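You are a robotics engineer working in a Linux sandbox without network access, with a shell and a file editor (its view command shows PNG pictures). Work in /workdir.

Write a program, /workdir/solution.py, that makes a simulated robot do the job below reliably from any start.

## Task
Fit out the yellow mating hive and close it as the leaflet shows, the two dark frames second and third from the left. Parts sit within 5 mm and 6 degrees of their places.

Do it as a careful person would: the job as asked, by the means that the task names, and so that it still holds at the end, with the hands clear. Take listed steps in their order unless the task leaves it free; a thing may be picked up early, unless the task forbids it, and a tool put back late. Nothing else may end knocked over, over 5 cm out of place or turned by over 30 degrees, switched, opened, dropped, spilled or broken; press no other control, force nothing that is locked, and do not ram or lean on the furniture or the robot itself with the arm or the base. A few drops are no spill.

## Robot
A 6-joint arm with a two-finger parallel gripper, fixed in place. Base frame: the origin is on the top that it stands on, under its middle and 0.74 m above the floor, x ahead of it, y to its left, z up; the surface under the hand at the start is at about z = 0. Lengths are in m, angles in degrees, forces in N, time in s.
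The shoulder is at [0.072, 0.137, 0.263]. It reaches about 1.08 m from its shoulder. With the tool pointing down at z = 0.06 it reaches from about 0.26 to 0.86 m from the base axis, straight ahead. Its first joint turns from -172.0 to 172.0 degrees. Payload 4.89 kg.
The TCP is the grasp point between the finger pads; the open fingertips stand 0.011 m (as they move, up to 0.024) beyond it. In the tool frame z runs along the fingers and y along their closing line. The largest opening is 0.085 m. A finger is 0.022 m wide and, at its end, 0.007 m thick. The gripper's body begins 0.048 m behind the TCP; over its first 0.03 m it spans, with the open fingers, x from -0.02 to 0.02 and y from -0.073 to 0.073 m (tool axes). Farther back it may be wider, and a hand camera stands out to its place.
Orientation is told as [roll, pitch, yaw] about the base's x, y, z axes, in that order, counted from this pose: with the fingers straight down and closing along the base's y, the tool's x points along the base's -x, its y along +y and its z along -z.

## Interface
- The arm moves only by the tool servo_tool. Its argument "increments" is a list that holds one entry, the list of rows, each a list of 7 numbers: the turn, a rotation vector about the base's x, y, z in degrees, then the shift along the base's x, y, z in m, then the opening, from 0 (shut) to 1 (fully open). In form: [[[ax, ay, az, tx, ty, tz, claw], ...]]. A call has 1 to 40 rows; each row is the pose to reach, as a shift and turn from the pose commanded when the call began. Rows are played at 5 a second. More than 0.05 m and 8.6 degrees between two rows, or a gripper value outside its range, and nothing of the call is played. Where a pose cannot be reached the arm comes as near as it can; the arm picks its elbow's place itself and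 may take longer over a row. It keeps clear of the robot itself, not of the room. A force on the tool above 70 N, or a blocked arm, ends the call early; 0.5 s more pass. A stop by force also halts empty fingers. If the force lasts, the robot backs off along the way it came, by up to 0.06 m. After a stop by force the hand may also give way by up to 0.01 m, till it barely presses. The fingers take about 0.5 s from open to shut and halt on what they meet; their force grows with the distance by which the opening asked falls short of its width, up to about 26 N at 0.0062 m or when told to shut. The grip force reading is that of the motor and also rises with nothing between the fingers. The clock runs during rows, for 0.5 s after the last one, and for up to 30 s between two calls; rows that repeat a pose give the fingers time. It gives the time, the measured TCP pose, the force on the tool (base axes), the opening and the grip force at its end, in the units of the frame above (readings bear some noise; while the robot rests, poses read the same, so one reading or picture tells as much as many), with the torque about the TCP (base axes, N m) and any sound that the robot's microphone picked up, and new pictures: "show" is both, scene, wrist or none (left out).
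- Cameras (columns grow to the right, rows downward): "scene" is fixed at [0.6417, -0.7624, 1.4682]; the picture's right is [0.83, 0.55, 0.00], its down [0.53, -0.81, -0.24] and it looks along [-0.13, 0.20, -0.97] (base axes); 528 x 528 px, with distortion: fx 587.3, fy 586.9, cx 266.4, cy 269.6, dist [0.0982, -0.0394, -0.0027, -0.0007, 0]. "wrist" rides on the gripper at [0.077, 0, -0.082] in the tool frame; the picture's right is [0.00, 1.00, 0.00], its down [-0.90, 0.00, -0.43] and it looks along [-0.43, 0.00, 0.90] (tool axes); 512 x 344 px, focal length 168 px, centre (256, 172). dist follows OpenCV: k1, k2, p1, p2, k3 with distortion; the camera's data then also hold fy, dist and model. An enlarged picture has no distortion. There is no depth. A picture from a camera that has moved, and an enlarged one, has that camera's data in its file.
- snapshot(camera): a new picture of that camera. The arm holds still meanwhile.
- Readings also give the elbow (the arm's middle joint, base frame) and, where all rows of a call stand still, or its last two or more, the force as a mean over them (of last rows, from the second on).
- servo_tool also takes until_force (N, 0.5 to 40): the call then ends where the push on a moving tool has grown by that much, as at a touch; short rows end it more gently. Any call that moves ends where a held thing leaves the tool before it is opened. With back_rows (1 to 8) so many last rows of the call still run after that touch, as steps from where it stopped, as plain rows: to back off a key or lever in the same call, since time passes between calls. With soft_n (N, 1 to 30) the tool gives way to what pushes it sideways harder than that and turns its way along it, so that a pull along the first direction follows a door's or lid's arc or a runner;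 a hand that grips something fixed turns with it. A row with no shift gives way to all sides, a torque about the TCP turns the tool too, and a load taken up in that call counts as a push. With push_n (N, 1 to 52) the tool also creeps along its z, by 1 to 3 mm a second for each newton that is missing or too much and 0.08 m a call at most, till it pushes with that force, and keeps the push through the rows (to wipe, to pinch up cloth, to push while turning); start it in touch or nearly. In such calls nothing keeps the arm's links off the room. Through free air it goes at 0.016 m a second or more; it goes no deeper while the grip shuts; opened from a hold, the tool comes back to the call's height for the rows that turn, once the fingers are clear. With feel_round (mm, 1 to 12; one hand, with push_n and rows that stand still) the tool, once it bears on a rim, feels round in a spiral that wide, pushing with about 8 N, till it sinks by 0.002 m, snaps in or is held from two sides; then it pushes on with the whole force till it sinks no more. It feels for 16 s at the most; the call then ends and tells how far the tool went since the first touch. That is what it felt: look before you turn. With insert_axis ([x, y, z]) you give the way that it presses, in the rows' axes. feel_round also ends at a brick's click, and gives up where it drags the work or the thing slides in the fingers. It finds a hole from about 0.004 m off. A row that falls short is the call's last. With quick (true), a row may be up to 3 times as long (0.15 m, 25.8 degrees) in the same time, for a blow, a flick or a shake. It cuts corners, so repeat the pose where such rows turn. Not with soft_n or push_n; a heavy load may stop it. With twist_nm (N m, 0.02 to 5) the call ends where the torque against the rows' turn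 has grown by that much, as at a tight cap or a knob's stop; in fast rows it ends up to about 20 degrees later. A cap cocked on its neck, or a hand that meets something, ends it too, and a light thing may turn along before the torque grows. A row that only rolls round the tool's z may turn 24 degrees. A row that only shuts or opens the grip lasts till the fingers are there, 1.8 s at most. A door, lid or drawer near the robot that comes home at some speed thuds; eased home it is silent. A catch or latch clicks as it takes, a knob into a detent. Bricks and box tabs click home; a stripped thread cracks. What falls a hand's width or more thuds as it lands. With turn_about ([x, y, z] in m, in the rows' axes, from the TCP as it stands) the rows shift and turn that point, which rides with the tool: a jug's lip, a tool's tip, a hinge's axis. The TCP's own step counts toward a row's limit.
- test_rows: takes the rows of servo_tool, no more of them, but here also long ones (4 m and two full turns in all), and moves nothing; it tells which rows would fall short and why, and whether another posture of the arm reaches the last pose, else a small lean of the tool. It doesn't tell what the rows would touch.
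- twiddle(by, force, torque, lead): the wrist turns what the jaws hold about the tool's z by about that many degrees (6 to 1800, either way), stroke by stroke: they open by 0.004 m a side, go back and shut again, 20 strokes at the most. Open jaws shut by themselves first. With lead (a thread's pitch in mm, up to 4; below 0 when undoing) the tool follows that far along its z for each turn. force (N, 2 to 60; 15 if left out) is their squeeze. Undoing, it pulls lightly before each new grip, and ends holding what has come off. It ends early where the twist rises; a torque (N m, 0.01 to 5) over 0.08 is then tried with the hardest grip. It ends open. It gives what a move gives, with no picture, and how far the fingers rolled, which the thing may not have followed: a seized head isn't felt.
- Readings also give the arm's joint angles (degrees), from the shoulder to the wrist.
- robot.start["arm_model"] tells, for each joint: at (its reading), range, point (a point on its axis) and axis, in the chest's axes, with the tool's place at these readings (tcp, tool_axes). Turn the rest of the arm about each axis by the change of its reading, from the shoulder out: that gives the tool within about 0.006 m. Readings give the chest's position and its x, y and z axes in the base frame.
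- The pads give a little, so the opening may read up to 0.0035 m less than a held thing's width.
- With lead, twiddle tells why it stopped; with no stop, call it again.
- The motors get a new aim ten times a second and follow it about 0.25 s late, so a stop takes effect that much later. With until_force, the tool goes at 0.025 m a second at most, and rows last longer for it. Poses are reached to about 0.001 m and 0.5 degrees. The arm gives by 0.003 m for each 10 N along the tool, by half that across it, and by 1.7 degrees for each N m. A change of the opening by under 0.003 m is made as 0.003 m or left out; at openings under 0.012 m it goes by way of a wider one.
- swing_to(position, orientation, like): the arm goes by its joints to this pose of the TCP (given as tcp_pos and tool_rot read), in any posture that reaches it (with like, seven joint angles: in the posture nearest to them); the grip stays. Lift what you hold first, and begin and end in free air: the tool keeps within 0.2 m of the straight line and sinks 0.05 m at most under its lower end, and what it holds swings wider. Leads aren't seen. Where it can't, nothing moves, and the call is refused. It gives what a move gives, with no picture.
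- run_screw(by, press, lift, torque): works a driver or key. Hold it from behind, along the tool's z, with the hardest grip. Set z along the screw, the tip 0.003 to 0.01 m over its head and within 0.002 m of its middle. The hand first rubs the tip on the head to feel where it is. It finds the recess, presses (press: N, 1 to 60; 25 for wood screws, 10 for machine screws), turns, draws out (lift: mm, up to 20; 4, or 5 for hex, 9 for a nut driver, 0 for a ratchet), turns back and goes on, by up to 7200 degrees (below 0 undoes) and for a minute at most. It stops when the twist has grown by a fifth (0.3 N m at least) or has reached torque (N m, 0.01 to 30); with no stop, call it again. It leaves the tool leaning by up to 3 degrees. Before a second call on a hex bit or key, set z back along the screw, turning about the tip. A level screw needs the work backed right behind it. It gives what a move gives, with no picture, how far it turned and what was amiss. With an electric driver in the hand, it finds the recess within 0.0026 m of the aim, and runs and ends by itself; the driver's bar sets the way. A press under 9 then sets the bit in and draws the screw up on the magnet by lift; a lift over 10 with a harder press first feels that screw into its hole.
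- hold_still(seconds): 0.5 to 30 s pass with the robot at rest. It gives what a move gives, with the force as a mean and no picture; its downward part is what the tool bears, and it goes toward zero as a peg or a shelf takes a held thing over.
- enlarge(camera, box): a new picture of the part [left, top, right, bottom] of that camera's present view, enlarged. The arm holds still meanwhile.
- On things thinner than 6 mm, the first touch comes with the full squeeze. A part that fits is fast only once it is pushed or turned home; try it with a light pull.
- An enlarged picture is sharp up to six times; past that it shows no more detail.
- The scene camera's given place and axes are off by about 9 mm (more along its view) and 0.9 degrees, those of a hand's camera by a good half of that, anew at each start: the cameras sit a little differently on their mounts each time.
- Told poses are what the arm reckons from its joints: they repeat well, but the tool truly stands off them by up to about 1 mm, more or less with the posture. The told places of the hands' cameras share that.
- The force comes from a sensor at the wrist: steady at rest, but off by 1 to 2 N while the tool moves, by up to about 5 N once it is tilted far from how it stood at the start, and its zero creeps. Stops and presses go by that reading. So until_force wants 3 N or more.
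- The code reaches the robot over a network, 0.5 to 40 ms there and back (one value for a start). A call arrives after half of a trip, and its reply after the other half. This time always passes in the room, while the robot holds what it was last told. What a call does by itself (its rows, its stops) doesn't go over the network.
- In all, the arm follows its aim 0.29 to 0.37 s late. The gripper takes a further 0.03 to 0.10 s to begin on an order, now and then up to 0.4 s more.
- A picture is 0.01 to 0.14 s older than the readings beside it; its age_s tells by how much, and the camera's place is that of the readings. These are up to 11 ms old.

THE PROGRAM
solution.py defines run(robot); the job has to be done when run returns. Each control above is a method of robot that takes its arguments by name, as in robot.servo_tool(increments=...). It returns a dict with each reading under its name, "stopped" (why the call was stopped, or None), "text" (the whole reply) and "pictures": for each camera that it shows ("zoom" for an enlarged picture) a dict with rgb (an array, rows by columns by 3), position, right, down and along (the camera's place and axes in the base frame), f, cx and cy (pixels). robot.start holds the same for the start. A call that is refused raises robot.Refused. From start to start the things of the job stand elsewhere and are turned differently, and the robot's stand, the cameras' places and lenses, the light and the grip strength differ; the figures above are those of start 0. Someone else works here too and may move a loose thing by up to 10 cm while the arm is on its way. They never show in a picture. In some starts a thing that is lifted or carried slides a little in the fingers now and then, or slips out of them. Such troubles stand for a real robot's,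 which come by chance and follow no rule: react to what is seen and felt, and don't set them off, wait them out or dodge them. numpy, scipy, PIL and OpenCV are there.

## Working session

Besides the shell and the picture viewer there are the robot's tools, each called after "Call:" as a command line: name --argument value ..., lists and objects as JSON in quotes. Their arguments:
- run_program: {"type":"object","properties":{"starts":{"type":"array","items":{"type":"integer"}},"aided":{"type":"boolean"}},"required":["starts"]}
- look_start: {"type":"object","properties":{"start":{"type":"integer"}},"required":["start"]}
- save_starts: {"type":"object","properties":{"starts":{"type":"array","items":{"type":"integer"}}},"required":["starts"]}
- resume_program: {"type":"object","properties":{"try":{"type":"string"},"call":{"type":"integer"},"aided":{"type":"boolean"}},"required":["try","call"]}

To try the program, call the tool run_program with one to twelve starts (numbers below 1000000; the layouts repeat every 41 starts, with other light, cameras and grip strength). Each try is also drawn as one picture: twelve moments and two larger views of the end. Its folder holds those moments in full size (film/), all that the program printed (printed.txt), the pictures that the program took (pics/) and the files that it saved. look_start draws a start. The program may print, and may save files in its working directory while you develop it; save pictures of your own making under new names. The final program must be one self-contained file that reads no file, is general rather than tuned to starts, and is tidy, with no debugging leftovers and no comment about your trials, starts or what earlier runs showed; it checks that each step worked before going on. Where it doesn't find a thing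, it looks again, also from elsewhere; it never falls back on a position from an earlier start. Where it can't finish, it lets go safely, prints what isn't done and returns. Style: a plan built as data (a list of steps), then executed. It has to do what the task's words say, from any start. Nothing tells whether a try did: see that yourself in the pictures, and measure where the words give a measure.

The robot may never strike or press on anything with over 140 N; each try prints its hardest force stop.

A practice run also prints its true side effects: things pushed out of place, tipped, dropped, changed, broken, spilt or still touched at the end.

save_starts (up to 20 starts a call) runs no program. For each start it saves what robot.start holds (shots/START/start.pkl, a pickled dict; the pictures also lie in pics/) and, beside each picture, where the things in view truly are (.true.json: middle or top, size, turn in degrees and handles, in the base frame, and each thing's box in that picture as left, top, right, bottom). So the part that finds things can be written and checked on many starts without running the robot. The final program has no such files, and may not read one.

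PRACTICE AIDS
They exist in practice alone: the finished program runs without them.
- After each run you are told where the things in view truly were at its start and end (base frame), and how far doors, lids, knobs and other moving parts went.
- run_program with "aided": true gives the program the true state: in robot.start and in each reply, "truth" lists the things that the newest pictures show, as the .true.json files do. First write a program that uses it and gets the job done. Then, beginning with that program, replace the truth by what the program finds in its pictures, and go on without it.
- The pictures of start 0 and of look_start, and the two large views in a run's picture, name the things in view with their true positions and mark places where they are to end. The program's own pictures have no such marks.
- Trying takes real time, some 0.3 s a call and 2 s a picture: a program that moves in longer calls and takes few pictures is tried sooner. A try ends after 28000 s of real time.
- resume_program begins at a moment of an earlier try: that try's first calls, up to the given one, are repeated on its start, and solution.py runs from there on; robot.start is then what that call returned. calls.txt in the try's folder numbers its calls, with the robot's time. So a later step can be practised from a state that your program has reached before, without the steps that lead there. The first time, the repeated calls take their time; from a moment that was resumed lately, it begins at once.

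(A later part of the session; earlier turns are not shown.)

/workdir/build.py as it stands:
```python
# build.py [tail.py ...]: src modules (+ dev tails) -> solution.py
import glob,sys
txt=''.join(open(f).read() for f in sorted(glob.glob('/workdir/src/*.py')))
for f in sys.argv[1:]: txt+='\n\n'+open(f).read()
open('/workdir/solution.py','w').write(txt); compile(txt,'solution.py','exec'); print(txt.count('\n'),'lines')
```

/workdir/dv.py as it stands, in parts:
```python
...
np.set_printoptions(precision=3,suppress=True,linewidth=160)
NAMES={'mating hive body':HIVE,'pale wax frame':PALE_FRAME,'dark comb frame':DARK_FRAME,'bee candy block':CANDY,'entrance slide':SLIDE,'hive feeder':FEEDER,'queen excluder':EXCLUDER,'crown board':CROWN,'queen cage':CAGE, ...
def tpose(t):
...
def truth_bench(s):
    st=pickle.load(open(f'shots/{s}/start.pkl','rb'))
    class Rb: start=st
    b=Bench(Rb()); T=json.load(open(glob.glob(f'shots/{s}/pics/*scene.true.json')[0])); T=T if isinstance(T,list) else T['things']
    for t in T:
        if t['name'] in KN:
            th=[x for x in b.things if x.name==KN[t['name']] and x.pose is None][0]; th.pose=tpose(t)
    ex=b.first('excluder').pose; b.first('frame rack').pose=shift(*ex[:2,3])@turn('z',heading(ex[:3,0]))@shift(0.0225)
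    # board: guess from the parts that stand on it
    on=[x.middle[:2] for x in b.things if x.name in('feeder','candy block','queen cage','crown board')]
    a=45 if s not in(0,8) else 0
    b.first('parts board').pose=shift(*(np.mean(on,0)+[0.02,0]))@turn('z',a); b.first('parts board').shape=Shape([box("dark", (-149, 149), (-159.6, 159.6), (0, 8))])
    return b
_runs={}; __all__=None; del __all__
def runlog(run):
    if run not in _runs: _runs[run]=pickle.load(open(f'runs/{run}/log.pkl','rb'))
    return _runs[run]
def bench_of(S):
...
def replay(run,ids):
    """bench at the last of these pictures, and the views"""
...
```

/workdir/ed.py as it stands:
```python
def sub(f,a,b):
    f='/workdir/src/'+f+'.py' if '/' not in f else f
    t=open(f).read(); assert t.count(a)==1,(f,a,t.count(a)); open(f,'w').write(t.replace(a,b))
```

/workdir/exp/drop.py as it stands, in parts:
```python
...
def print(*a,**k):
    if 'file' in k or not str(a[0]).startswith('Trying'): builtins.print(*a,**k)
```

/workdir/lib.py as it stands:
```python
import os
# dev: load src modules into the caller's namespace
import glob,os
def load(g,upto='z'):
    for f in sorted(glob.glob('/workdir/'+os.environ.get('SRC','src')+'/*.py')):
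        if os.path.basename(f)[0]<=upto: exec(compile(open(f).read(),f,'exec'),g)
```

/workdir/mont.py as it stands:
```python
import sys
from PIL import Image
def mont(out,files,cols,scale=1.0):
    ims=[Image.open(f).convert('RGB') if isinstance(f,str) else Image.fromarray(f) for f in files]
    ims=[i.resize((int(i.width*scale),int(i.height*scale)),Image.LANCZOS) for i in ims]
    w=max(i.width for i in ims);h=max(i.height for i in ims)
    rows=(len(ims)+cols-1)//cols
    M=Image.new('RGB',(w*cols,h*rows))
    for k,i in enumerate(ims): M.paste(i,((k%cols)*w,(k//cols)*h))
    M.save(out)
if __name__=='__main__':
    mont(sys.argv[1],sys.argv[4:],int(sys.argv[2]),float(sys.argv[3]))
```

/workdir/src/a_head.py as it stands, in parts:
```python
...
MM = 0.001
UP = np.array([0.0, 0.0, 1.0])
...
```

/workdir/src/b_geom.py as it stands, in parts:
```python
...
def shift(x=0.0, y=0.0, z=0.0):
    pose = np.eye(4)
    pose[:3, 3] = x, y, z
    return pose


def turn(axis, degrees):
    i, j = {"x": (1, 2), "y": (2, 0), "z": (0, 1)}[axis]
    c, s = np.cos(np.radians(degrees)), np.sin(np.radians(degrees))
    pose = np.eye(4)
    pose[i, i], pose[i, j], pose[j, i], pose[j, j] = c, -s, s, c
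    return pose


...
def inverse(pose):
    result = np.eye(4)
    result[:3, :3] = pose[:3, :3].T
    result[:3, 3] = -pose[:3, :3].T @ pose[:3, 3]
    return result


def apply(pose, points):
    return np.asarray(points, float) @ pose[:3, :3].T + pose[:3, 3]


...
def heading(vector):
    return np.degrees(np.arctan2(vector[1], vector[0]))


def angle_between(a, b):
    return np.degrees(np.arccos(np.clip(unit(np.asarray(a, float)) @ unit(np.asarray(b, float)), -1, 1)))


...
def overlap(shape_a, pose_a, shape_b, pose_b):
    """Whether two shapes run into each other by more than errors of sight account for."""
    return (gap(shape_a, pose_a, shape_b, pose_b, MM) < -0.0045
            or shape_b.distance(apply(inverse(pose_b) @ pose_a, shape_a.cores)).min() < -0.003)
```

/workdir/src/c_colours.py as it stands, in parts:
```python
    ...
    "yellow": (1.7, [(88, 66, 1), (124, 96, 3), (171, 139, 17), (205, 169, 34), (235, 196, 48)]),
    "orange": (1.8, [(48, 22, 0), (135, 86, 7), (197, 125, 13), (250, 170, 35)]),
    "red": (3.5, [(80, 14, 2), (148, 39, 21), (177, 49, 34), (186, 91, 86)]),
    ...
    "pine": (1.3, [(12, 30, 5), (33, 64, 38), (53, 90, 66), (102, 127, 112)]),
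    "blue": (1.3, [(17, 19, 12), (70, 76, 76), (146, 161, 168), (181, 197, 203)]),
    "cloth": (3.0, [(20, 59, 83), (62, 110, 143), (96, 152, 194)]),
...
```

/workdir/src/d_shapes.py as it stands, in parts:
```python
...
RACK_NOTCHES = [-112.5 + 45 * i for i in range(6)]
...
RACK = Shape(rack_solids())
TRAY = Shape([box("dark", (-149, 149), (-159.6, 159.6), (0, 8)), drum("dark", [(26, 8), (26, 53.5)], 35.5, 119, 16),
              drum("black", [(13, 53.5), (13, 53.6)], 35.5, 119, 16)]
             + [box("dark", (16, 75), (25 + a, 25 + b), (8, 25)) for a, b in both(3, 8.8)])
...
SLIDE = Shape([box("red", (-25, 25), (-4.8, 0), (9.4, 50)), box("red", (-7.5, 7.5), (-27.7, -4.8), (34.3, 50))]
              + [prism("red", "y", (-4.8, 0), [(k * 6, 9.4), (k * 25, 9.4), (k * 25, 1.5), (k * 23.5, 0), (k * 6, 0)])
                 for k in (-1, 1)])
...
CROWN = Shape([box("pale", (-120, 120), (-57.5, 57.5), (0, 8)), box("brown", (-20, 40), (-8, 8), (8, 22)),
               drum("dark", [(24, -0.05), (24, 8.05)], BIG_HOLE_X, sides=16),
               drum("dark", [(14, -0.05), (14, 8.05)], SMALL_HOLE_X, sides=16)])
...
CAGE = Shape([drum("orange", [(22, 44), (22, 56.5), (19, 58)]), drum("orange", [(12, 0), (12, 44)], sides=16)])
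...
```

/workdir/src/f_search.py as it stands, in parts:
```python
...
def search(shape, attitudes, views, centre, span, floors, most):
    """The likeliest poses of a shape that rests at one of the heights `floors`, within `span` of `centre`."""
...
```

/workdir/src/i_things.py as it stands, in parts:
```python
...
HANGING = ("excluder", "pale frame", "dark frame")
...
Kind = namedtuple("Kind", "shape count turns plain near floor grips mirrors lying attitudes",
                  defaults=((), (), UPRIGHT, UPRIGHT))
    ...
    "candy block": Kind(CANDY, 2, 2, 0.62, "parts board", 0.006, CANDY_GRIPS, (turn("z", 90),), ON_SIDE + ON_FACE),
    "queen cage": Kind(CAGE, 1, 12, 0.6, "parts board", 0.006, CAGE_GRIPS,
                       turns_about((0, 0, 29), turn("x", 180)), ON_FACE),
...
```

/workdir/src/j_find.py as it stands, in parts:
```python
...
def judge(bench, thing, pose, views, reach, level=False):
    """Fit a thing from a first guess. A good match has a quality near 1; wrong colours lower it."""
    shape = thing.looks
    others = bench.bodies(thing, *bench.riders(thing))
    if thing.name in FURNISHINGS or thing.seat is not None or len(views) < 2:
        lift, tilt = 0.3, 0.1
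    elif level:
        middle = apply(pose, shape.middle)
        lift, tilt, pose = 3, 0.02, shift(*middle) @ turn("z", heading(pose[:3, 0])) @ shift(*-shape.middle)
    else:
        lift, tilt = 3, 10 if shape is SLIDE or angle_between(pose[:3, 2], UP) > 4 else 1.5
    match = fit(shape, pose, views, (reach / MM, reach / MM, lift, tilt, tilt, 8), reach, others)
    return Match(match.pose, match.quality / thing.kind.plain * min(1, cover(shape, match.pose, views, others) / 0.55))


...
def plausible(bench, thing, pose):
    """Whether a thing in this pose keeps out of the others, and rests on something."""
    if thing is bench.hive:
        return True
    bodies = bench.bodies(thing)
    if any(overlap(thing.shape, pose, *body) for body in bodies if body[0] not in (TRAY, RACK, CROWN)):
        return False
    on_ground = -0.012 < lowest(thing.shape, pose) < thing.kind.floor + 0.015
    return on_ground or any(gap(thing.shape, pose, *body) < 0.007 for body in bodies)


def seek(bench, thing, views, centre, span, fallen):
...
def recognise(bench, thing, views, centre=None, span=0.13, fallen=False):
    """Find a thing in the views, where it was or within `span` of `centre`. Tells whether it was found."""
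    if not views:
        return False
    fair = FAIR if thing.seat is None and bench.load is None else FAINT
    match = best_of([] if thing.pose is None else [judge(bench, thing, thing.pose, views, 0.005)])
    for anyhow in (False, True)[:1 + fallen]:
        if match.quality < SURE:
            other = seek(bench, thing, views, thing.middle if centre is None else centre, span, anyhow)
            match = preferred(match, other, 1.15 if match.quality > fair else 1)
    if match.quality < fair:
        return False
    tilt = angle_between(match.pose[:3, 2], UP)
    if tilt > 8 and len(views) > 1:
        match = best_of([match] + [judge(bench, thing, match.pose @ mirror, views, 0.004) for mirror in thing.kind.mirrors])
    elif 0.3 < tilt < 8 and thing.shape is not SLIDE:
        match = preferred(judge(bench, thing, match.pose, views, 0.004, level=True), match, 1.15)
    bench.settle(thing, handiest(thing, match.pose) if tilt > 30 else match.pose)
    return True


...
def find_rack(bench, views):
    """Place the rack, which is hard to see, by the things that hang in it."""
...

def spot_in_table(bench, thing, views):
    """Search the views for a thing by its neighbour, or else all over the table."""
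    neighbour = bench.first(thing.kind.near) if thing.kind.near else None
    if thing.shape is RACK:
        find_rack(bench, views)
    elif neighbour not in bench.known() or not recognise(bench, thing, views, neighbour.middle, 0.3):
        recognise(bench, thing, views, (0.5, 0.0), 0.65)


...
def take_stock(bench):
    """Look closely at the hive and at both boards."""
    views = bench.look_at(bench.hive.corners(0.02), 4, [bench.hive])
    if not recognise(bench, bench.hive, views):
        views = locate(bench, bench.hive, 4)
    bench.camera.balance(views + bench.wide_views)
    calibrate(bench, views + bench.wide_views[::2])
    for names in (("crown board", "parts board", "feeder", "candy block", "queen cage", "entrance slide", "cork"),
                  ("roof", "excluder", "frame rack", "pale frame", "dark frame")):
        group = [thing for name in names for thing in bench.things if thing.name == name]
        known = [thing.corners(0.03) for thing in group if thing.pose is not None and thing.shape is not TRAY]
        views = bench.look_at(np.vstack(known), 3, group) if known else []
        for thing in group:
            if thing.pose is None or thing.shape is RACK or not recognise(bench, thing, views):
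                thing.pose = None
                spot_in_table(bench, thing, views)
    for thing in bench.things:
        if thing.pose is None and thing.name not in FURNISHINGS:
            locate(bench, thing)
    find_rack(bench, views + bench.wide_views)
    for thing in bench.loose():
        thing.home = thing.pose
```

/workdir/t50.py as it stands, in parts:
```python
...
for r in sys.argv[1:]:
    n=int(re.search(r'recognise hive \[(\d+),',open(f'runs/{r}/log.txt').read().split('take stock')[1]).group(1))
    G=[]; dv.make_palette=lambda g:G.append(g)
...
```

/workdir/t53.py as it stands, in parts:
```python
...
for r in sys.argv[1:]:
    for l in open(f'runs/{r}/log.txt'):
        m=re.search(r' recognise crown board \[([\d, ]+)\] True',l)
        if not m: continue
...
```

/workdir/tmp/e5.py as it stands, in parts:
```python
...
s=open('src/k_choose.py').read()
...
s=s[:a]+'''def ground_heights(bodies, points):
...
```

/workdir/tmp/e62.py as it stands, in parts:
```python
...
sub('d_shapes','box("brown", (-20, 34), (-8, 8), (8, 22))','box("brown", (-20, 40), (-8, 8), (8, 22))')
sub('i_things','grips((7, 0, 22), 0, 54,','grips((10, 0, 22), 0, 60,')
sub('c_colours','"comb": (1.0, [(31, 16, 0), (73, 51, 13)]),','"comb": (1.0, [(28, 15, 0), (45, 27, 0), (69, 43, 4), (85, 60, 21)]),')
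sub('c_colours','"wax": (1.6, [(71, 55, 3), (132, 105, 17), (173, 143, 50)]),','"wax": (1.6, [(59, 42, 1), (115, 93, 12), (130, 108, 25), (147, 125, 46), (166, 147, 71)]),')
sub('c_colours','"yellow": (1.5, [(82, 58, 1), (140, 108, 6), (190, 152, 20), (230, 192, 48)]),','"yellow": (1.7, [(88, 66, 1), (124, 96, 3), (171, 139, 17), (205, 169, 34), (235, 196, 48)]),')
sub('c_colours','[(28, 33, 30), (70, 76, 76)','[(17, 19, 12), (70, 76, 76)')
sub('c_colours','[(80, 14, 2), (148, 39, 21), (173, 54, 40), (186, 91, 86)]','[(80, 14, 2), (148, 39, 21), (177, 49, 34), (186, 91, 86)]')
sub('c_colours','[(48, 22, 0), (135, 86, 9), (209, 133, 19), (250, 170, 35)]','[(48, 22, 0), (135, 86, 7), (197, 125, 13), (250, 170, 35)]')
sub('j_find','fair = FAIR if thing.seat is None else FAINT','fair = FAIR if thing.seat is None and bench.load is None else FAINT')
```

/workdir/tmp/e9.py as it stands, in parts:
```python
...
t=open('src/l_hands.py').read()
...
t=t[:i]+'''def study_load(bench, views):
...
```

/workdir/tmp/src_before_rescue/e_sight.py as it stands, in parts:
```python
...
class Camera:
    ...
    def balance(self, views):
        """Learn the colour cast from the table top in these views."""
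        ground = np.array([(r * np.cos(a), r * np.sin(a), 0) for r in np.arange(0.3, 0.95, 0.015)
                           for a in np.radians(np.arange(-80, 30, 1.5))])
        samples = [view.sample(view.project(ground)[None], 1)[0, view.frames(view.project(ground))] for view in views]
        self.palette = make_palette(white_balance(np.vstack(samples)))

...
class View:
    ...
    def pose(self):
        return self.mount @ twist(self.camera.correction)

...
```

```bash
cd /workdir && grep -n "pale frame\|STEP\|TROUBLE" runs/031_start53/log.txt | head -70
```

```text
1:   0     0     0 STEP 0 find the hive and its parts
35:  17    27   187 STEP 1 make room for the arm
58:  34    91   249 STEP 2 take stock
92:  55   134   307  recognise pale frame [19, 20, 21] True q [0.81 0.97 0.89 0.85] [353 -185 61] err[1.1 0.3 1.4] dyaw -0.1 tilt 0.0/0.0 1s
93:  55   134   309  recognise pale frame [19, 20, 21] True q [0.98 1.03 0.99 0.81] [417 -118 60] err[0.9 3.6 0.0] dyaw 0.4 tilt 0.0/0.0 1s
94:  55   134   310  recognise pale frame [19, 20, 21] False q [0.98 0.95 0.92 0.81] None  1s
95:  55   134   314  recognise pale frame [19, 20, 21] False q [1.08 0.99 0.91 0.79] None  4s
98:  55   134   318  > locate pale frame
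105:  61   157   350  recognise pale frame [22, 23, 24] False q [0.22 0.95 0.93 0.92] None  15s
112:  67   180   389  recognise pale frame [25, 26, 27] True q [0.97 0.97 0.89 0.84] [417 -120 63] err[0.6 2.0 3.4] dyaw -0.3 tilt 0.0/0.0 21s
120:  74   214   416  recognise pale frame [28, 29, 30] True q [0.92 0.91] [416 -120 60] err[0.4 1.6 -0.3] dyaw 0.2 tilt 0.0/0.0 0s
121:  74   214   418 STEP 3 put the entrance slide in its guides
147:  90   258   480  TROUBLE the hive is not where it was
250: 155   413   679 STEP 4 stand the feeder at the right end
285: 177   463   737 STEP 5 put a candy block in the feeder's front half
315: 195   504   787 STEP 6 put a candy block in the feeder's back half
346: 214   550   843 STEP 7 see that the feeder has kept its place
357: 220   560   855 STEP 8 hang the excluder beside the feeder
387: 238   604   905 STEP 9 hang a dark frame second from the left
418: 257   651   963 STEP 10 hang a dark frame third from the left
448: 275   696  1006 STEP 11 hang a pale frame first from the left
449: 275   696  1009  > locate pale frame
454: 279   705  1016  recognise pale frame [101, 102] True q [0.62 0.61 0.53 0.52] [353 -184 60] err[0.9 1.0 0.4] dyaw -0.2 tilt 0.0/0.0 1s
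455: 279   705  1017  transfer pale frame to hive final cost 4.3 lean 0,0 width 16.0 open 40.0 rise 110 drop 4 grip [-0.0 0.0 106.7] 1s
456: 279   705  1017  > take pale frame
459: 281   712  1022  recognise pale frame [103] False q [0.38 0.61 0.42 0.41] [353 -184 60] err[0.9 1.0 0.4] dyaw -0.2 tilt 0.0/0.0 1s
460: 281   712  1022  TROUBLE the pale frame is not where it was
479: 294   737  1055  recognise pale frame [107, 108, 109] True q [0.80 0.95 0.95 0.95] [417 -121 60] err[0.6 1.5 0.3] dyaw -0.1 tilt 0.0/0.0 14s
480: 294   737  1055  recognise pale frame [107, 108, 109] True q [0.81] [417 -121 60] err[0.5 1.5 0.3] dyaw -0.1 tilt 0.3/0.0 0s
481: 294   737  1055  > locate pale frame
487: 299   755  1072  recognise pale frame [110, 111] True q [0.78 0.91 0.48 0.30] [353 -184 60] err[1.0 1.0 0.5] dyaw -0.3 tilt 0.1/0.0 7s
488: 299   755  1073  transfer pale frame to hive final cost 5.5 lean 11,11 width 16.0 open 40.0 rise 110 drop 4 grip [0.0 -3.9 106.3] 1s
489: 299   755  1073  > take pale frame
493: 302   770  1082  recognise pale frame [112] True q [0.87] [353 -184 60] err[0.9 0.7 0.3] dyaw -0.2 tilt 0.1/0.0 0s
502: 308   786  1097  load pale frame [113, 114] q [0.49 0.46] moved [-0.5 -0.3 0.6] [-0.2 -0.0 0.0] err[0.2 0.5 -0.2] dyaw -0.1 tilt 0.3/0.0
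510: 313   803  1116  sits_well pale frame True q [1.57] off [0.8] 0.0 err[0.8 1.1 -0.5] dyaw -0.0 tilt 0.2/0.0
511: 313   803  1116 STEP 12 hang a pale frame fourth from the left
512: 313   803  1117  > locate pale frame
517: 317   810  1125  recognise pale frame [116, 117] False q [0.43 0.19 0.18 0.15] [417 -121 60] err[0.6 1.5 0.3] dyaw -0.1 tilt 0.0/0.0 2s
524: 323   822  1133  recognise pale frame [118, 119, 120] True q [0.83 0.83] [416 -121 61] err[0.2 1.5 0.7] dyaw -0.1 tilt 0.0/0.0 0s
531: 329   832  1153  recognise pale frame [121, 122, 123] True q [0.62 0.62 0.60 0.35] [417 -121 60] err[0.7 1.2 0.4] dyaw -0.2 tilt 0.0/0.0 12s
532: 329   832  1160  TROUBLE no way was found to take the pale frame
551: 342   874  1188  recognise pale frame [127, 128, 129] True q [0.83] [417 -121 60] err[0.6 1.4 -0.1] dyaw -0.1 tilt 0.2/0.0 0s
552: 342   874  1188  > locate pale frame
557: 346   881  1193  recognise pale frame [130, 131] True q [0.86] [416 -121 60] err[0.4 1.3 0.5] dyaw -0.2 tilt 0.3/0.0 0s
558: 346   881  1200  TROUBLE no way was found to take the pale frame
577: 359   911  1221  recognise pale frame [135, 136, 137] True q [0.91 0.91] [416 -121 60] err[0.5 0.9 0.3] dyaw -0.0 tilt 0.0/0.0 0s
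578: 359   911  1221  > locate pale frame
583: 363   917  1226  recognise pale frame [138, 139] True q [0.57 0.55 0.31 0.27] [416 -121 60] err[0.3 1.4 0.3] dyaw 0.0 tilt 0.0/0.0 1s
584: 363   917  1233  TROUBLE no way was found to take the pale frame
603: 376   948  1258  recognise pale frame [143, 144, 145] True q [0.85 0.83] [416 -121 60] err[0.4 1.2 -0.1] dyaw -0.3 tilt 0.0/0.0 0s
604: 376   948  1258  > locate pale frame
609: 380   955  1264  recognise pale frame [146, 147] False q [0.48 0.50 0.47 0.24] [416 -121 60] err[0.3 1.4 0.3] dyaw 0.0 tilt 0.0/0.0 1s
617: 387   970  1276  recognise pale frame [148, 149, 150] True q [1.01] [416 -120 60] err[0.4 1.7 0.2] dyaw -0.0 tilt 0.2/0.0 0s
624: 393   979  1291  recognise pale frame [151, 152, 153] True q [0.70 0.72 0.71 0.71] [417 -121 60] err[0.6 1.4 0.3] dyaw -0.1 tilt 0.0/0.0 7s
625: 393   979  1295  TROUBLE no way was found to take the pale frame
627: 393   979  1295 STEP 18 put down what is still held
629: 393   979  1295 STEP 19 put the leaflet back
630: 393   979  1295 STEP 20 take the hand clear
```

```bash
cd /workdir && cat > tmp/e63.py <<'E'
from ed import sub
sub('c_colours','[(17, 19, 12), (70, 76, 76)','[(28, 33, 30), (70, 76, 76)')
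sub('c_colours','[(48, 22, 0), (135, 86, 7), (197, 125, 13), (250, 170, 35)]','[(48, 22, 0), (135, 86, 9), (209, 133, 19), (250, 170, 35)]')
sub('i_things','Kind(CAGE, 1, 12, 0.6,','Kind(CAGE, 1, 12, 0.54,')
sub('j_find','''    if any(overlap(thing.shape, pose, *body) for body in bodies if body[0] not in (TRAY, RACK, CROWN)):
        return False
''','''    if any(overlap(thing.shape, pose, *body) for body in bodies if body[0] not in (TRAY, RACK, CROWN)):
        return False
    middle = apply(pose, thing.shape.middle)
    if any(shape is thing.shape and np.linalg.norm(apply(other, shape.middle) - middle) < 0.012 for shape, other in bodies):
        return False
''')
sub('j_find','''def spot_in_table(''','''def face_board(bench):
    """The parts board looks much the same both ways round. Its post is at the end where the queen cage stands."""
    board, cage = bench.first("parts board"), bench.first("queen cage")
    if board.pose is not None and apply(inverse(board.pose), cage.middle)[1] < 0:
        board.pose = board.pose @ turn("z", 180)


def spot_in_table(''')
sub('j_find','''    find_rack(bench, views + bench.wide_views)
''','''    find_rack(bench, views + bench.wide_views)
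    face_board(bench)
''')
E
PYTHONPATH=. python tmp/e63.py && cat > t54.py <<'E'
# replay the rack-group search of take_stock with the present palette
from dv import *
import dv
for r in sys.argv[1:]:
    txt=open(f'runs/{r}/log.txt').read().split('take stock')[1].split('STEP 3')[0]
    n=int(re.search(r'recognise hive \[(\d+),',txt).group(1))
    mp=dv.make_palette; dv.make_palette=lambda g:None
    b,V=replay(r,list(range(8))+list(range(n,n+4))); dv.make_palette=mp; b.camera.balance(V); pal=b.camera.palette; dv.make_palette=lambda g:None
    out=[]
    for first,names in (('crown board',("crown board", "parts board", "feeder", "candy block", "queen cage", "entrance slide", "cork")),('roof',("roof", "excluder", "frame rack", "pale frame", "dark frame"))):
        ids=[int(x) for x in re.search(r'recognise '+first+r' \[([\d, ]+)\]',txt).group(1).split(',')]
        b,views=replay(r,ids); b.camera.palette=pal
        group = [thing for name in names for thing in b.things if thing.name == name]
        for thing in group:
            if thing.pose is None or thing.shape is RACK or not recognise(b, thing, views):
                thing.pose = None
                spot_in_table(b, thing, views)
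            ts=views[-1].truth.get(thing.name)
            if thing.pose is None: out.append(thing.name+' MISSING')
            elif ts:
                e=min(np.linalg.norm(thing.middle-t['centre']) for t in ts)
                if e>0.004: out.append('%s off %.0f'%(thing.name,e*1e3))
        if first=='crown board' and b.first('queen cage').pose is not None and b.first('parts board').pose is not None:
            face_board(b); out.append('cage %s'%(apply(inverse(b.first('parts board').pose),b.first('queen cage').middle)*1e3).round(0))
    dv.make_palette=mp; dv._runs.clear()
    print(r,*out,sep=' | ',flush=True)
E
timeout 570 python t54.py $(ls runs | grep -E "^(031|028|023|021)_")
```

```text
021_start10 | cage [ 36. 146.  38.]
021_start11 | cage [ 83. 144.  37.]
021_start4 | cage [65.  5. 38.] | excluder off 8
021_start6 | cage [-115.    6.   37.]
021_start7 | cage [ 9.  7. 37.] | excluder off 14 | pale frame off 5
021_start9 | cage [-53. 117.  37.] | pale frame MISSING
023_start0 | cage [-30. 125.  38.]
023_start17 | cage [ 77. 122.  37.] | pale frame off 352 | pale frame MISSING | dark frame MISSING | dark frame MISSING
023_start18 | cage [63. 58. 37.] | pale frame MISSING | dark frame off 5
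023_start20 | cage [36.  6. 38.]
023_start21 | cage [20. 87. 38.] | excluder off 11
023_start22 | cage [-74.   7.  37.]
028_start0 | cage [-30. 125.  37.] | pale frame off 5
028_start23 | cage [11. 10. 36.] | excluder off 11
028_start24 | cage [ 61. 151.  38.]
028_start25 | cage [  7. 125.  36.]
028_start5 | cage [  7. 140.  37.]
028_start8 | cage [ 36. 120.  39.]
031_start24 | cage [ 60. 151.  38.]
031_start26 | cage [35. 93. 38.] | excluder off 13 | dark frame off 21
031_start53 | cage [62. 59. 37.] | pale frame off 5
031_start54 | cage [-24.  46.  37.] | pale frame off 5
031_start55 | cage [ 8. 74. 37.]
031_start56 | cage [-113.  155.   38.]
```

```bash
cd /workdir && cat > tmp/e64.py <<'E'
from ed import sub
sub('j_find','''    """The parts board looks much the same both ways round. Its post is at the end where the queen cage stands."""
    board, cage = bench.first("parts board"), bench.first("queen cage")
    if board.pose is not None and apply(inverse(board.pose), cage.middle)[1] < 0:
        board.pose = board.pose @ turn("z", 180)
''','''    """The parts board looks much the same both ways round; the crown board and the feeder on it tell which it is."""
    board = bench.first("parts board")
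    if board.pose is not None:
        crown, feeder = (apply(inverse(board.pose), bench.first(name).middle) for name in ("crown board", "feeder"))
        board.pose = board.pose @ turn("z", 180 * (crown[1] + feeder[0] > 0))
''')
E
PYTHONPATH=. python tmp/e64.py && cat > t55.py <<'E'
from dv import *
import dv
dv.make_palette=lambda g:None
for r in sys.argv[1:]:
    S=[s for s in runlog(r)[1] if s['step']==3]
    if not S: continue
    b=bench_of(S[0]); T=b.first('parts board').pose
    if T is None: print(r,'no tray'); continue
    face_board(b); T2=b.first('parts board').pose
    print(r,'flipped' if np.abs(T-T2).max()>0.1 else '',*[(n,(apply(inverse(T2),b.first(n).middle)[:2]*1e3).round(0)) for n in ('crown board','feeder','entrance slide','cork')]); dv._runs.clear()
E
python t55.py $(ls runs | grep -E "^(031|028|023|021)_"); grep -n "recognise\|locate" runs/023_start17/log.txt | sed -n 10,50p | cut -c1-190
```

```text
021_start10  ('crown board', array([ 46., -88.])) ('feeder', array([-133.,  121.])) ('entrance slide', array([45., 12.])) ('cork', array([117., 119.]))
021_start11  ('crown board', array([  0., -99.])) ('feeder', array([-120.,   45.])) ('entrance slide', array([80., 30.])) ('cork', array([100., 229.]))
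021_start4  ('crown board', array([  0., -98.])) ('feeder', array([-110.,   85.])) ('entrance slide', array([ 64., 113.])) ('cork', array([ 29., 195.]))
021_start6  ('crown board', array([-122.,  -94.])) ('feeder', array([-110.,   85.])) ('entrance slide', array([64., 19.])) ('cork', array([ 14., 175.]))
021_start7  ('crown board', array([  0., -98.])) ('feeder', array([-130.,   36.])) ('entrance slide', array([-30.,  63.])) ('cork', array([-62., 182.]))
021_start9  ('crown board', array([  0., -98.])) ('feeder', array([-127.,  123.])) ('entrance slide', array([ 40., -13.])) ('cork', array([201.,  72.]))
023_start0  ('crown board', array([-132., -104.])) ('feeder', array([-110.,   73.])) ('entrance slide', array([ 82., -60.])) ('cork', array([141.,  62.]))
023_start17  ('crown board', array([  0., -98.])) ('feeder', array([-125.,  100.])) ('entrance slide', array([-41., 121.])) ('cork', array([124., 204.]))
023_start18  ('crown board', array([  0., -98.])) ('feeder', array([-117.,   44.])) ('entrance slide', array([ 89., 123.])) ('cork', array([-73., 221.]))
023_start20  ('crown board', array([  0., -98.])) ('feeder', array([-110.,   85.])) ('entrance slide', array([45., 12.])) ('cork', array([ -3., 255.]))
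023_start21  ('crown board', array([ -28., -103.])) ('feeder', array([-117.,  141.])) ('entrance slide', array([45., 11.])) ('cork', array([-13., 243.]))
023_start22  ('crown board', array([  1., -98.])) ('feeder', array([-110.,   85.])) ('entrance slide', array([45., 12.])) ('cork', array([145., 174.]))
028_start0  ('crown board', array([-132., -104.])) ('feeder', array([-110.,   72.])) ('entrance slide', array([ 83., -60.])) ('cork', array([141.,  63.]))
028_start23  ('crown board', array([  0., -98.])) ('feeder', array([-113.,   31.])) ('entrance slide', array([64.,  7.])) ('cork', array([196., 115.]))
028_start24 flipped ('crown board', array([  32., -102.])) ('feeder', array([-110.,   85.])) ('entrance slide', array([45., 11.])) ('cork', array([105., 123.]))
028_start25  ('crown board', array([  1., -99.])) ('feeder', array([-107.,   57.])) ('entrance slide', array([28.,  9.])) ('cork', array([198.,  89.]))
028_start5  ('crown board', array([  0., -98.])) ('feeder', array([-107.,  131.])) ('entrance slide', array([23., 35.])) ('cork', array([119., 125.]))
028_start8  ('crown board', array([  0., -98.])) ('feeder', array([-105.,   51.])) ('entrance slide', array([21., 41.])) ('cork', array([200.,  77.]))
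031_start24 flipped ('crown board', array([  32., -102.])) ('feeder', array([-110.,   85.])) ('entrance slide', array([45., 13.])) ('cork', array([104., 122.]))
031_start26 flipped ('crown board', array([-34., -94.])) ('feeder', array([-110.,   85.])) ('entrance slide', array([45., 10.])) ('cork', array([ 18., 195.]))
031_start53  ('crown board', array([  1., -98.])) ('feeder', array([-109.,   85.])) ('entrance slide', array([ -9., -12.])) ('cork', array([116., 108.]))
031_start54  ('crown board', array([ 72., -95.])) ('feeder', array([-101.,   31.])) ('entrance slide', array([33., 62.])) ('cork', array([135., 133.]))
031_start55  ('crown board', array([  1., -98.])) ('feeder', array([-109.,   85.])) ('entrance slide', array([ 81., 117.])) ('cork', array([-93., 239.]))
031_start56  ('crown board', array([ -0., -98.])) ('feeder', array([-115.,   50.])) ('entrance slide', array([ 81., 151.])) ('cork', array([-43., 234.]))
30:  17    27   143  recognise queen cage [0, 1, 2, 3, 4, 5, 6, 7] True q [0.96 0.95 0.95 0.67] [778 283 35] err[1.2 -1.6 -1.9] dyaw 0.0 tilt 0.0/0.0 4s
31:  17    27   152  recognise entrance slide [0, 1, 2, 3, 4, 5, 6, 7] True q [1.16 1.16 1.15 1.14] [695 199 14] err[0.2 -1.6 0.4] dyaw -1.2 tilt 53.0/54.0 9s
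32:  17    27   154  recognise cork [0, 1, 2, 3, 4, 5, 6, 7] True q [1.12 1.14 1.09 0.38] [758 375 7] err[4.8 -1.0 -3.7] dyaw 0.0 tilt 0.0/0.0 3s
33:  17    27   156  recognise excluder [0, 1, 2, 3, 4, 5, 6, 7] False q [0.49 0.49 0.14 0.14] None  1s
34:  17    27   159  recognise excluder [0, 1, 2, 3, 4, 5, 6, 7] False q [0.48 0.50 0.31 0.29] None  3s
36:  17    27   159  > locate leaflet
41:  21    62   186  recognise leaflet [8, 9] True q [1.32] [313 269 133] err[1.0 -1.9 -0.4] dyaw 0.3 tilt 0.2/0.0 0s
51:  29    88   221  > locate leaflet
58:  34    96   231  recognise leaflet [10, 11] True q [1.34] [267 347 133] err[1.5 -1.8 -0.0] dyaw 0.1 tilt 0.2/0.0 0s
68:  42   112   250  recognise hive [12, 13, 14, 15] True q [1.48] [595 -91 60] err[0.1 -0.7 1.0] dyaw -0.5 tilt 0.1/0.0 0s
77:  49   128   268  recognise crown board [16, 17, 18] True q [1.11 1.10] [880 75 19] err[0.6 -1.5 -0.1] dyaw -0.1 tilt 0.0/0.0 0s
78:  49   128   268  recognise parts board [16, 17, 18] True q [1.58] [810 144 26]  0s
79:  49   128   268  recognise feeder [16, 17, 18] True q [0.98 0.96] [651 127 54] err[0.0 -0.3 -2.3] dyaw 0.1 tilt 0.0/0.0 0s
80:  49   128   268  recognise candy block [16, 17, 18] True q [1.37 1.36] [805 237 52] err[0.5 -1.4 -1.1] dyaw -0.4 tilt 0.0/0.0 0s
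81:  49   128   268  recognise candy block [16, 17, 18] True q [1.08 1.01] [805 128 52] err[0.3 -1.5 -1.2] dyaw 81.3 tilt 0.0/0.0 0s
82:  49   128   268  recognise queen cage [16, 17, 18] True q [0.99] [778 284 37] err[1.1 -0.7 -0.4] dyaw 0.0 tilt 0.2/0.0 0s
83:  49   128   268  recognise entrance slide [16, 17, 18] True q [1.20 1.06 1.03 0.92] [696 201 14] err[0.8 -0.5 0.0] dyaw -0.2 tilt 53.6/54.0 0s
84:  49   128   268  recognise cork [16, 17, 18] True q [1.15 1.14] [754 376 10] err[0.9 -0.1 -1.2] dyaw 0.0 tilt 0.0/0.0 0s
91:  55   140   282  recognise roof [19, 20, 21] True q [1.13] [425 -363 38] err[0.7 -0.3 -1.0] dyaw 0.2 tilt 0.2/0.0 0s
92:  55   140   283  recognise excluder [19, 20, 21] True q [0.02 0.64 0.63 0.63] [283 -258 58] err[0.0 -0.1 0.6] dyaw 0.3 tilt 0.0/0.0 1s
93:  55   140   284  recognise pale frame [19, 20, 21] True q [0.95 1.56 1.10 1.08] [377 -160 59] err[1.4 0.9 -1.3] dyaw -0.4 tilt 0.0/0.0 1s
94:  55   140   285  recognise pale frame [19, 20, 21] True q [0.96 1.84 1.56 0.96] [334 -246 64] err[20.5 -20.4 4.1] dyaw -0.8 tilt 0.0/0.0 1s
95:  55   140   286  recognise pale frame [19, 20, 21] False q [0.96 1.84 1.72 1.56] None  1s
96:  55   140   287  recognise pale frame [19, 20, 21] False q [0.96 1.83 1.32 1.16] None  1s
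97:  55   140   288  recognise dark frame [19, 20, 21] True q [0.57 0.76 0.76 0.48] [351 -200 63] err[5.8 -7.5 3.3] dyaw -0.0 tilt 0.0/0.0 1s
98:  55   140   289  recognise dark frame [19, 20, 21] False q [0.54 0.83 0.29 0.28] None  1s
99:  55   140   290  recognise dark frame [19, 20, 21] False q [0.33 0.36 0.32 0.27] None  1s
100:  55   140   290  > locate pale frame
107:  61   158   308  recognise pale frame [22, 23, 24] True q [1.57 1.56 1.53 1.49] [218 -327 57] err[-2.4 -4.0 -3.5] dyaw 1.2 tilt 5.2/0.0 1s
114:  67   171   333  recognise pale frame [25, 26, 27] True q [0.53 0.75 0.64 0.60] [215 -330 60] err[-4.6 -6.6 0.4] dyaw 0.3 tilt 12.1/0.0 12s
115:  67   171   333  > locate dark frame
122:  73   193   357  recognise dark frame [28, 29, 30] True q [1.32 1.31 1.22 1.21] [252 -291 60] err[0.8 0.2 0.3] dyaw -0.0 tilt 0.2/0.0 1s
129:  79   204   370  recognise dark frame [31, 32, 33] True q [1.29] [252 -291 60] err[1.0 0.4 0.2] dyaw 0.1 tilt 0.0/0.0 0s
131:  79   204   371  > locate entrance slide
138:  85   218   387  recognise entrance slide [34, 35, 36] True q [1.11 0.99 0.87 0.84] [696 200 15] err[0.6 -0.5 0.8] dyaw -0.6 tilt 53.8/54.0 1s
143:  87   224   395  recognise entrance slide [37] True q [1.15] [694 202 15] err[-1.4 0.6 0.5] dyaw -0.9 tilt 53.8/54.0 0s
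154:  94   242   418  recognise hive [38, 39] True q [1.27] [595 -91 60] err[0.5 -1.0 1.1] dyaw -0.5 tilt 0.1/0.0 0s
160:  98   254   432  > locate entrance slide
168: 105   266   445  recognise entrance slide [40, 41, 42] True q [1.14] [570 11 96] err[0.3 -1.0 -0.9] dyaw -0.5 tilt 0.3/0.0 0s
173: 107   269   448  recognise entrance slide [43] True q [1.29] [570 10 96] err[0.1 -1.7 -0.9] dyaw -0.4 tilt 0.3/0.0 0s
183: 113   284   473  recognise hive [44, 45] True q [1.62] [595 -91 60] err[-0.2 -0.9 1.2] dyaw -0.5 tilt 0.1/0.0 0s
```

```bash
cd /workdir && cat > tmp/e65.py <<'E'
from ed import sub
sub('j_find','''               if not filled or angle_between(guess[:3, 0], thing.pose[:3, 0]) < 90]

''','''               if not filled or angle_between(guess[:3, 0], thing.pose[:3, 0]) < 90]
    rack = bench.first("frame rack").pose
    if thing.name in HANGING and rack is not None:
        hung = [rack @ shift(notch * MM, 0, kind.floor - rack[2, 3]) for notch in RACK_NOTCHES]
        guesses += [pose for pose in hung if np.abs(pose[:2, 3] - centre[:2]).max() < span]

''')
E
PYTHONPATH=. python tmp/e65.py; timeout 570 python t54.py $(ls runs | grep -E "^(031|028|023|021)_")
```

```text
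021_start10 | cage [ 36. 146.  38.]
021_start11 | cage [ 83. 144.  37.]
021_start4 | cage [-65.  -5.  38.] | excluder off 8
021_start6 | cage [-115.    6.   37.]
021_start7 | cage [-9. -7. 37.] | excluder off 14 | pale frame off 5
021_start9 | cage [-53. 117.  37.]
023_start0 | cage [-30. 125.  38.]
023_start17 | cage [ 77. 122.  37.] | dark frame MISSING
023_start18 | cage [63. 58. 37.]
023_start20 | cage [-36.  -6.  38.]
023_start21 | cage [20. 87. 38.] | excluder off 11
023_start22 | cage [-74.   7.  37.]
028_start0 | cage [-30. 125.  37.] | pale frame off 5
028_start23 | cage [-11. -10.  36.] | excluder off 11
028_start24 | cage [ 61. 151.  38.]
028_start25 | cage [  7. 125.  36.]
028_start5 | cage [  7. 140.  37.]
028_start8 | cage [ 36. 120.  39.]
031_start24 | cage [ 60. 151.  38.]
031_start26 | cage [35. 93. 38.] | excluder off 13
031_start53 | cage [62. 59. 37.] | pale frame off 5
031_start54 | cage [-24.  46.  37.] | pale frame off 4
031_start55 | cage [ 8. 74. 37.]
031_start56 | cage [-113.  155.   38.]
```

```bash
cd /workdir && for r in 021_start4 021_start7 023_start21 028_start23 031_start26; do grep -h "recognise excluder" runs/$r/log.txt | cut -c1-170; echo; done
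```

```text
  17    26   189  recognise excluder [0, 1, 2, 3, 4, 5, 6, 7] True q [0.93 1.02 0.66 0.57] [300 -234 57] err[-6.0 -7.8 0.2] dyaw -0.6 tilt 12.3/0.0 5s
  54   136   291  recognise excluder [19, 20, 21] True q [1.14 0.71 0.71 0.62] [302 -233 59] err[-3.7 -7.1 1.6] dyaw -0.1 tilt 11.1/0.0 1s
 155   383   572  recognise excluder [55, 56] True q [1.21 0.29 0.22 0.22] [303 -230 58] err[-3.1 -4.4 0.9] dyaw -0.3 tilt 8.3/0.0 0s
 157   388   576  recognise excluder [57] True q [1.34] [302 -231 58] err[-3.7 -5.0 0.9] dyaw -0.3 tilt 8.3/0.0 0s

  18    30   188  recognise excluder [0, 1, 2, 3, 4, 5, 6, 7] True q [1.09 1.19 0.65 0.64] [312 -172 59] err[-9.3 -9.8 2.0] dyaw 0.8 tilt 16.7/0.0 2s
  56   148   290  recognise excluder [19, 20, 21] True q [1.01 0.59 0.49 0.41] [311 -171 59] err[-10.4 -8.9 1.6] dyaw -0.0 tilt 17.3/0.0 1s
 186   474   656  recognise excluder [67, 68] True q [0.92 0.35 0.25 0.19] [309 -172 60] err[-11.9 -10.1 3.4] dyaw -0.1 tilt 19.7/0.0 0s
 189   480   662  recognise excluder [69] True q [1.20] [308 -172 60] err[-12.7 -9.9 3.2] dyaw 0.1 tilt 19.7/0.0 0s

  17    22   128  recognise excluder [0, 1, 2, 3, 4, 5, 6, 7] True q [0.55 0.73 0.39 0.32] [308 -223 57] err[-4.9 -8.5 0.4] dyaw -1.3 tilt 10.2/0.0 6s
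  54   133   261  recognise excluder [19, 20, 21] True q [1.00 0.58 0.47 0.15] [305 -223 58] err[-7.8 -8.1 0.6] dyaw -0.6 tilt 13.1/0.0 0s
 139   344   562  recognise excluder [50, 51] True q [1.30 1.30] [313 -216 56] err[0.0 -1.0 -1.2] dyaw -0.4 tilt 0.0/0.0 0s
 141   347   565  recognise excluder [52] True q [1.34] [314 -216 56] err[0.7 -0.9 -1.1] dyaw -0.5 tilt 0.0/0.0 0s

  17    22   185  recognise excluder [0, 1, 2, 3, 4, 5, 6, 7] True q [0.71 0.87 0.51 0.50] [312 -226 55] err[-6.2 -10.4 -2.4] dyaw -0.9 tilt 11.4/0.0 4s
  53   132   282  recognise excluder [19, 20, 21] True q [1.01 0.78 0.60 0.45] [310 -224 59] err[-8.2 -7.8 1.9] dyaw -0.1 tilt 14.9/0.0 0s
 141   350   501  recognise excluder [52, 53] True q [1.32 1.52] [318 -217 56] err[-0.2 -0.7 -1.3] dyaw 0.4 tilt 0.0/0.0 0s
 143   353   505  recognise excluder [54] True q [1.38] [318 -216 56] err[0.4 -0.1 -1.3] dyaw 0.4 tilt 0.0/0.0 0s

  18    30   185  recognise excluder [0, 1, 2, 3, 4, 5, 6, 7] True q [0.84 1.09 0.67 0.59] [307 -220 56] err[-9.1 -9.0 -0.8] dyaw 0.5 tilt 12.8/0.0 2s
  56   142   307  recognise excluder [19, 20, 21] True q [1.16 0.85 0.61 0.47] [306 -219 59] err[-9.8 -7.8 1.7] dyaw 0.6 tilt 16.1/0.0 0s
 145   365   596  recognise excluder [52, 53] True q [0.92 0.37 0.27 0.14] [307 -219 60] err[-9.5 -8.2 2.8] dyaw 0.3 tilt 16.8/0.0 0s
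 147   370   601  recognise excluder [54] True q [1.21] [306 -219 59] err[-10.3 -8.2 2.5] dyaw 0.4 tilt 16.8/0.0 0s
```

```bash
cd /workdir && cat > tmp/e66.py <<'E'
from ed import sub
sub('j_find','''        middle = apply(pose, shape.middle)
        lift, tilt, pose = 3, 0.02, shift(*middle) @ turn("z", heading(pose[:3, 0])) @ shift(*-shape.middle)
''','''        hinge = shape.cores[0] if thing.name in HANGING else shape.middle
        lift, tilt, pose = 3, 0.02, shift(*apply(pose, hinge)) @ turn("z", heading(pose[:3, 0])) @ shift(*-hinge)
''')
sub('j_find','''    elif 0.3 < tilt < 8 and thing.shape is not SLIDE:
''','''    if 0.3 < tilt < (24 if thing.name in HANGING else 8) and thing.shape is not SLIDE:
''')
E
PYTHONPATH=. python tmp/e66.py; cat > t56.py <<'E'
from dv import *
import dv
for r in sys.argv[1:]:
    txt=open(f'runs/{r}/log.txt').read()
    n=int(re.search(r'recognise hive \[(\d+),',txt.split('take stock')[1]).group(1))
    mp=dv.make_palette; dv.make_palette=lambda g:None
    b,V=replay(r,list(range(8))+list(range(n,n+4))); dv.make_palette=mp; b.camera.balance(V); pal=b.camera.palette; dv.make_palette=lambda g:None
    for m in re.finditer(r'recognise excluder \[([\d, ]+)\]',txt.split('take stock')[1]):
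        ids=[int(x) for x in m.group(1).split(',')]
        b,views=replay(r,ids); b.camera.palette=pal; t=b.first('excluder')
        if t.pose is None: continue
        a=judge(b,t,t.pose,views,0.005); l=judge(b,t,a.pose,views,0.004,level=True)
        recognise(b,t,views); ts=views[-1].truth['excluder']
        print(r,ids,'q %.2f tilt %.1f level q %.2f'%(a.quality,angle_between(a.pose[:3,2],UP),l.quality),'err',((t.middle-ts[0]['centre'])*1e3).round(1))
    dv.make_palette=mp; dv._runs.clear()
E
python t56.py 021_start4 021_start7 023_start21 028_start23 031_start26
```

```text
021_start4 [19, 20, 21] q 1.14 tilt 11.1 level q 1.15 err [ 1.8 -0.2  0.5]
021_start4 [55, 56] q 1.22 tilt 8.2 level q 1.40 err [1.7 0.3 0.7]
021_start4 [57] q 1.34 tilt 8.3 level q 1.34 err [-3.7 -5.1  0.9]
021_start7 [19, 20, 21] q 1.02 tilt 17.2 level q 1.15 err [-0.7  1.1  0.2]
021_start7 [67, 68] q 0.93 tilt 20.0 level q 1.42 err [-1.   1.   0.4]
021_start7 [69] q 1.22 tilt 19.7 level q 1.22 err [-12.7 -10.    3. ]
023_start21 [19, 20, 21] q 1.02 tilt 13.1 level q 1.14 err [-0.6 -0.6 -0.6]
023_start21 [50, 51] q 1.31 tilt 5.2 level q 1.31 err [ 0.  -1.  -1.2]
023_start21 [52] q 1.36 tilt 0.0 level q 1.36 err [ 0.7 -0.9 -1.1]
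028_start23 [19, 20, 21] q 1.01 tilt 14.9 level q 1.18 err [ 0.7 -0.3  1. ]
028_start23 [52, 53] q 1.33 tilt 5.5 level q 1.52 err [-0.2 -0.7 -1.3]
028_start23 [54] q 1.40 tilt 0.0 level q 1.35 err [ 0.3 -0.1 -1.3]
031_start26 [19, 20, 21] q 1.14 tilt 16.1 level q 0.98 err [-9.7 -7.9  1.6]
031_start26 [52, 53] q 0.90 tilt 16.8 level q 1.29 err [-0.9  2.1  1.2]
031_start26 [54] q 1.20 tilt 16.8 level q 1.21 err [-10.3  -8.3   2.2]
```

```bash
cd /workdir && python build.py exp/log.py && cat ev.sh
```

```text
2043 lines
# ev.sh RUN...: the events of runs
for r in "$@"; do echo "== $r"; grep -E 'MOVED|TROUBLE|heard|leant|short|False|REST|left the|STOP [^s]|above 70|blocked' runs/$r/log.txt | sed -e 's/  */ /g' -e 's/STOP stopped in row \([0-9]*\): the force on the tool changed.*got/TOUCH\1/' -e 's/; the commanded pose is now the measured one//'| cut -c1-170 | head -${N:-14}; grep -E ' load ' runs/$r/log.txt | awk '{for(i=1;i<=NF;i++) if($i=="moved"){x=$(i+1);sub(/\[/,"",x);z=$(i+3);sub(/\]/,"",z); if(x*x+z*z>9) print}}' | sed 's/  */ /g' | cut -c1-170; done
```

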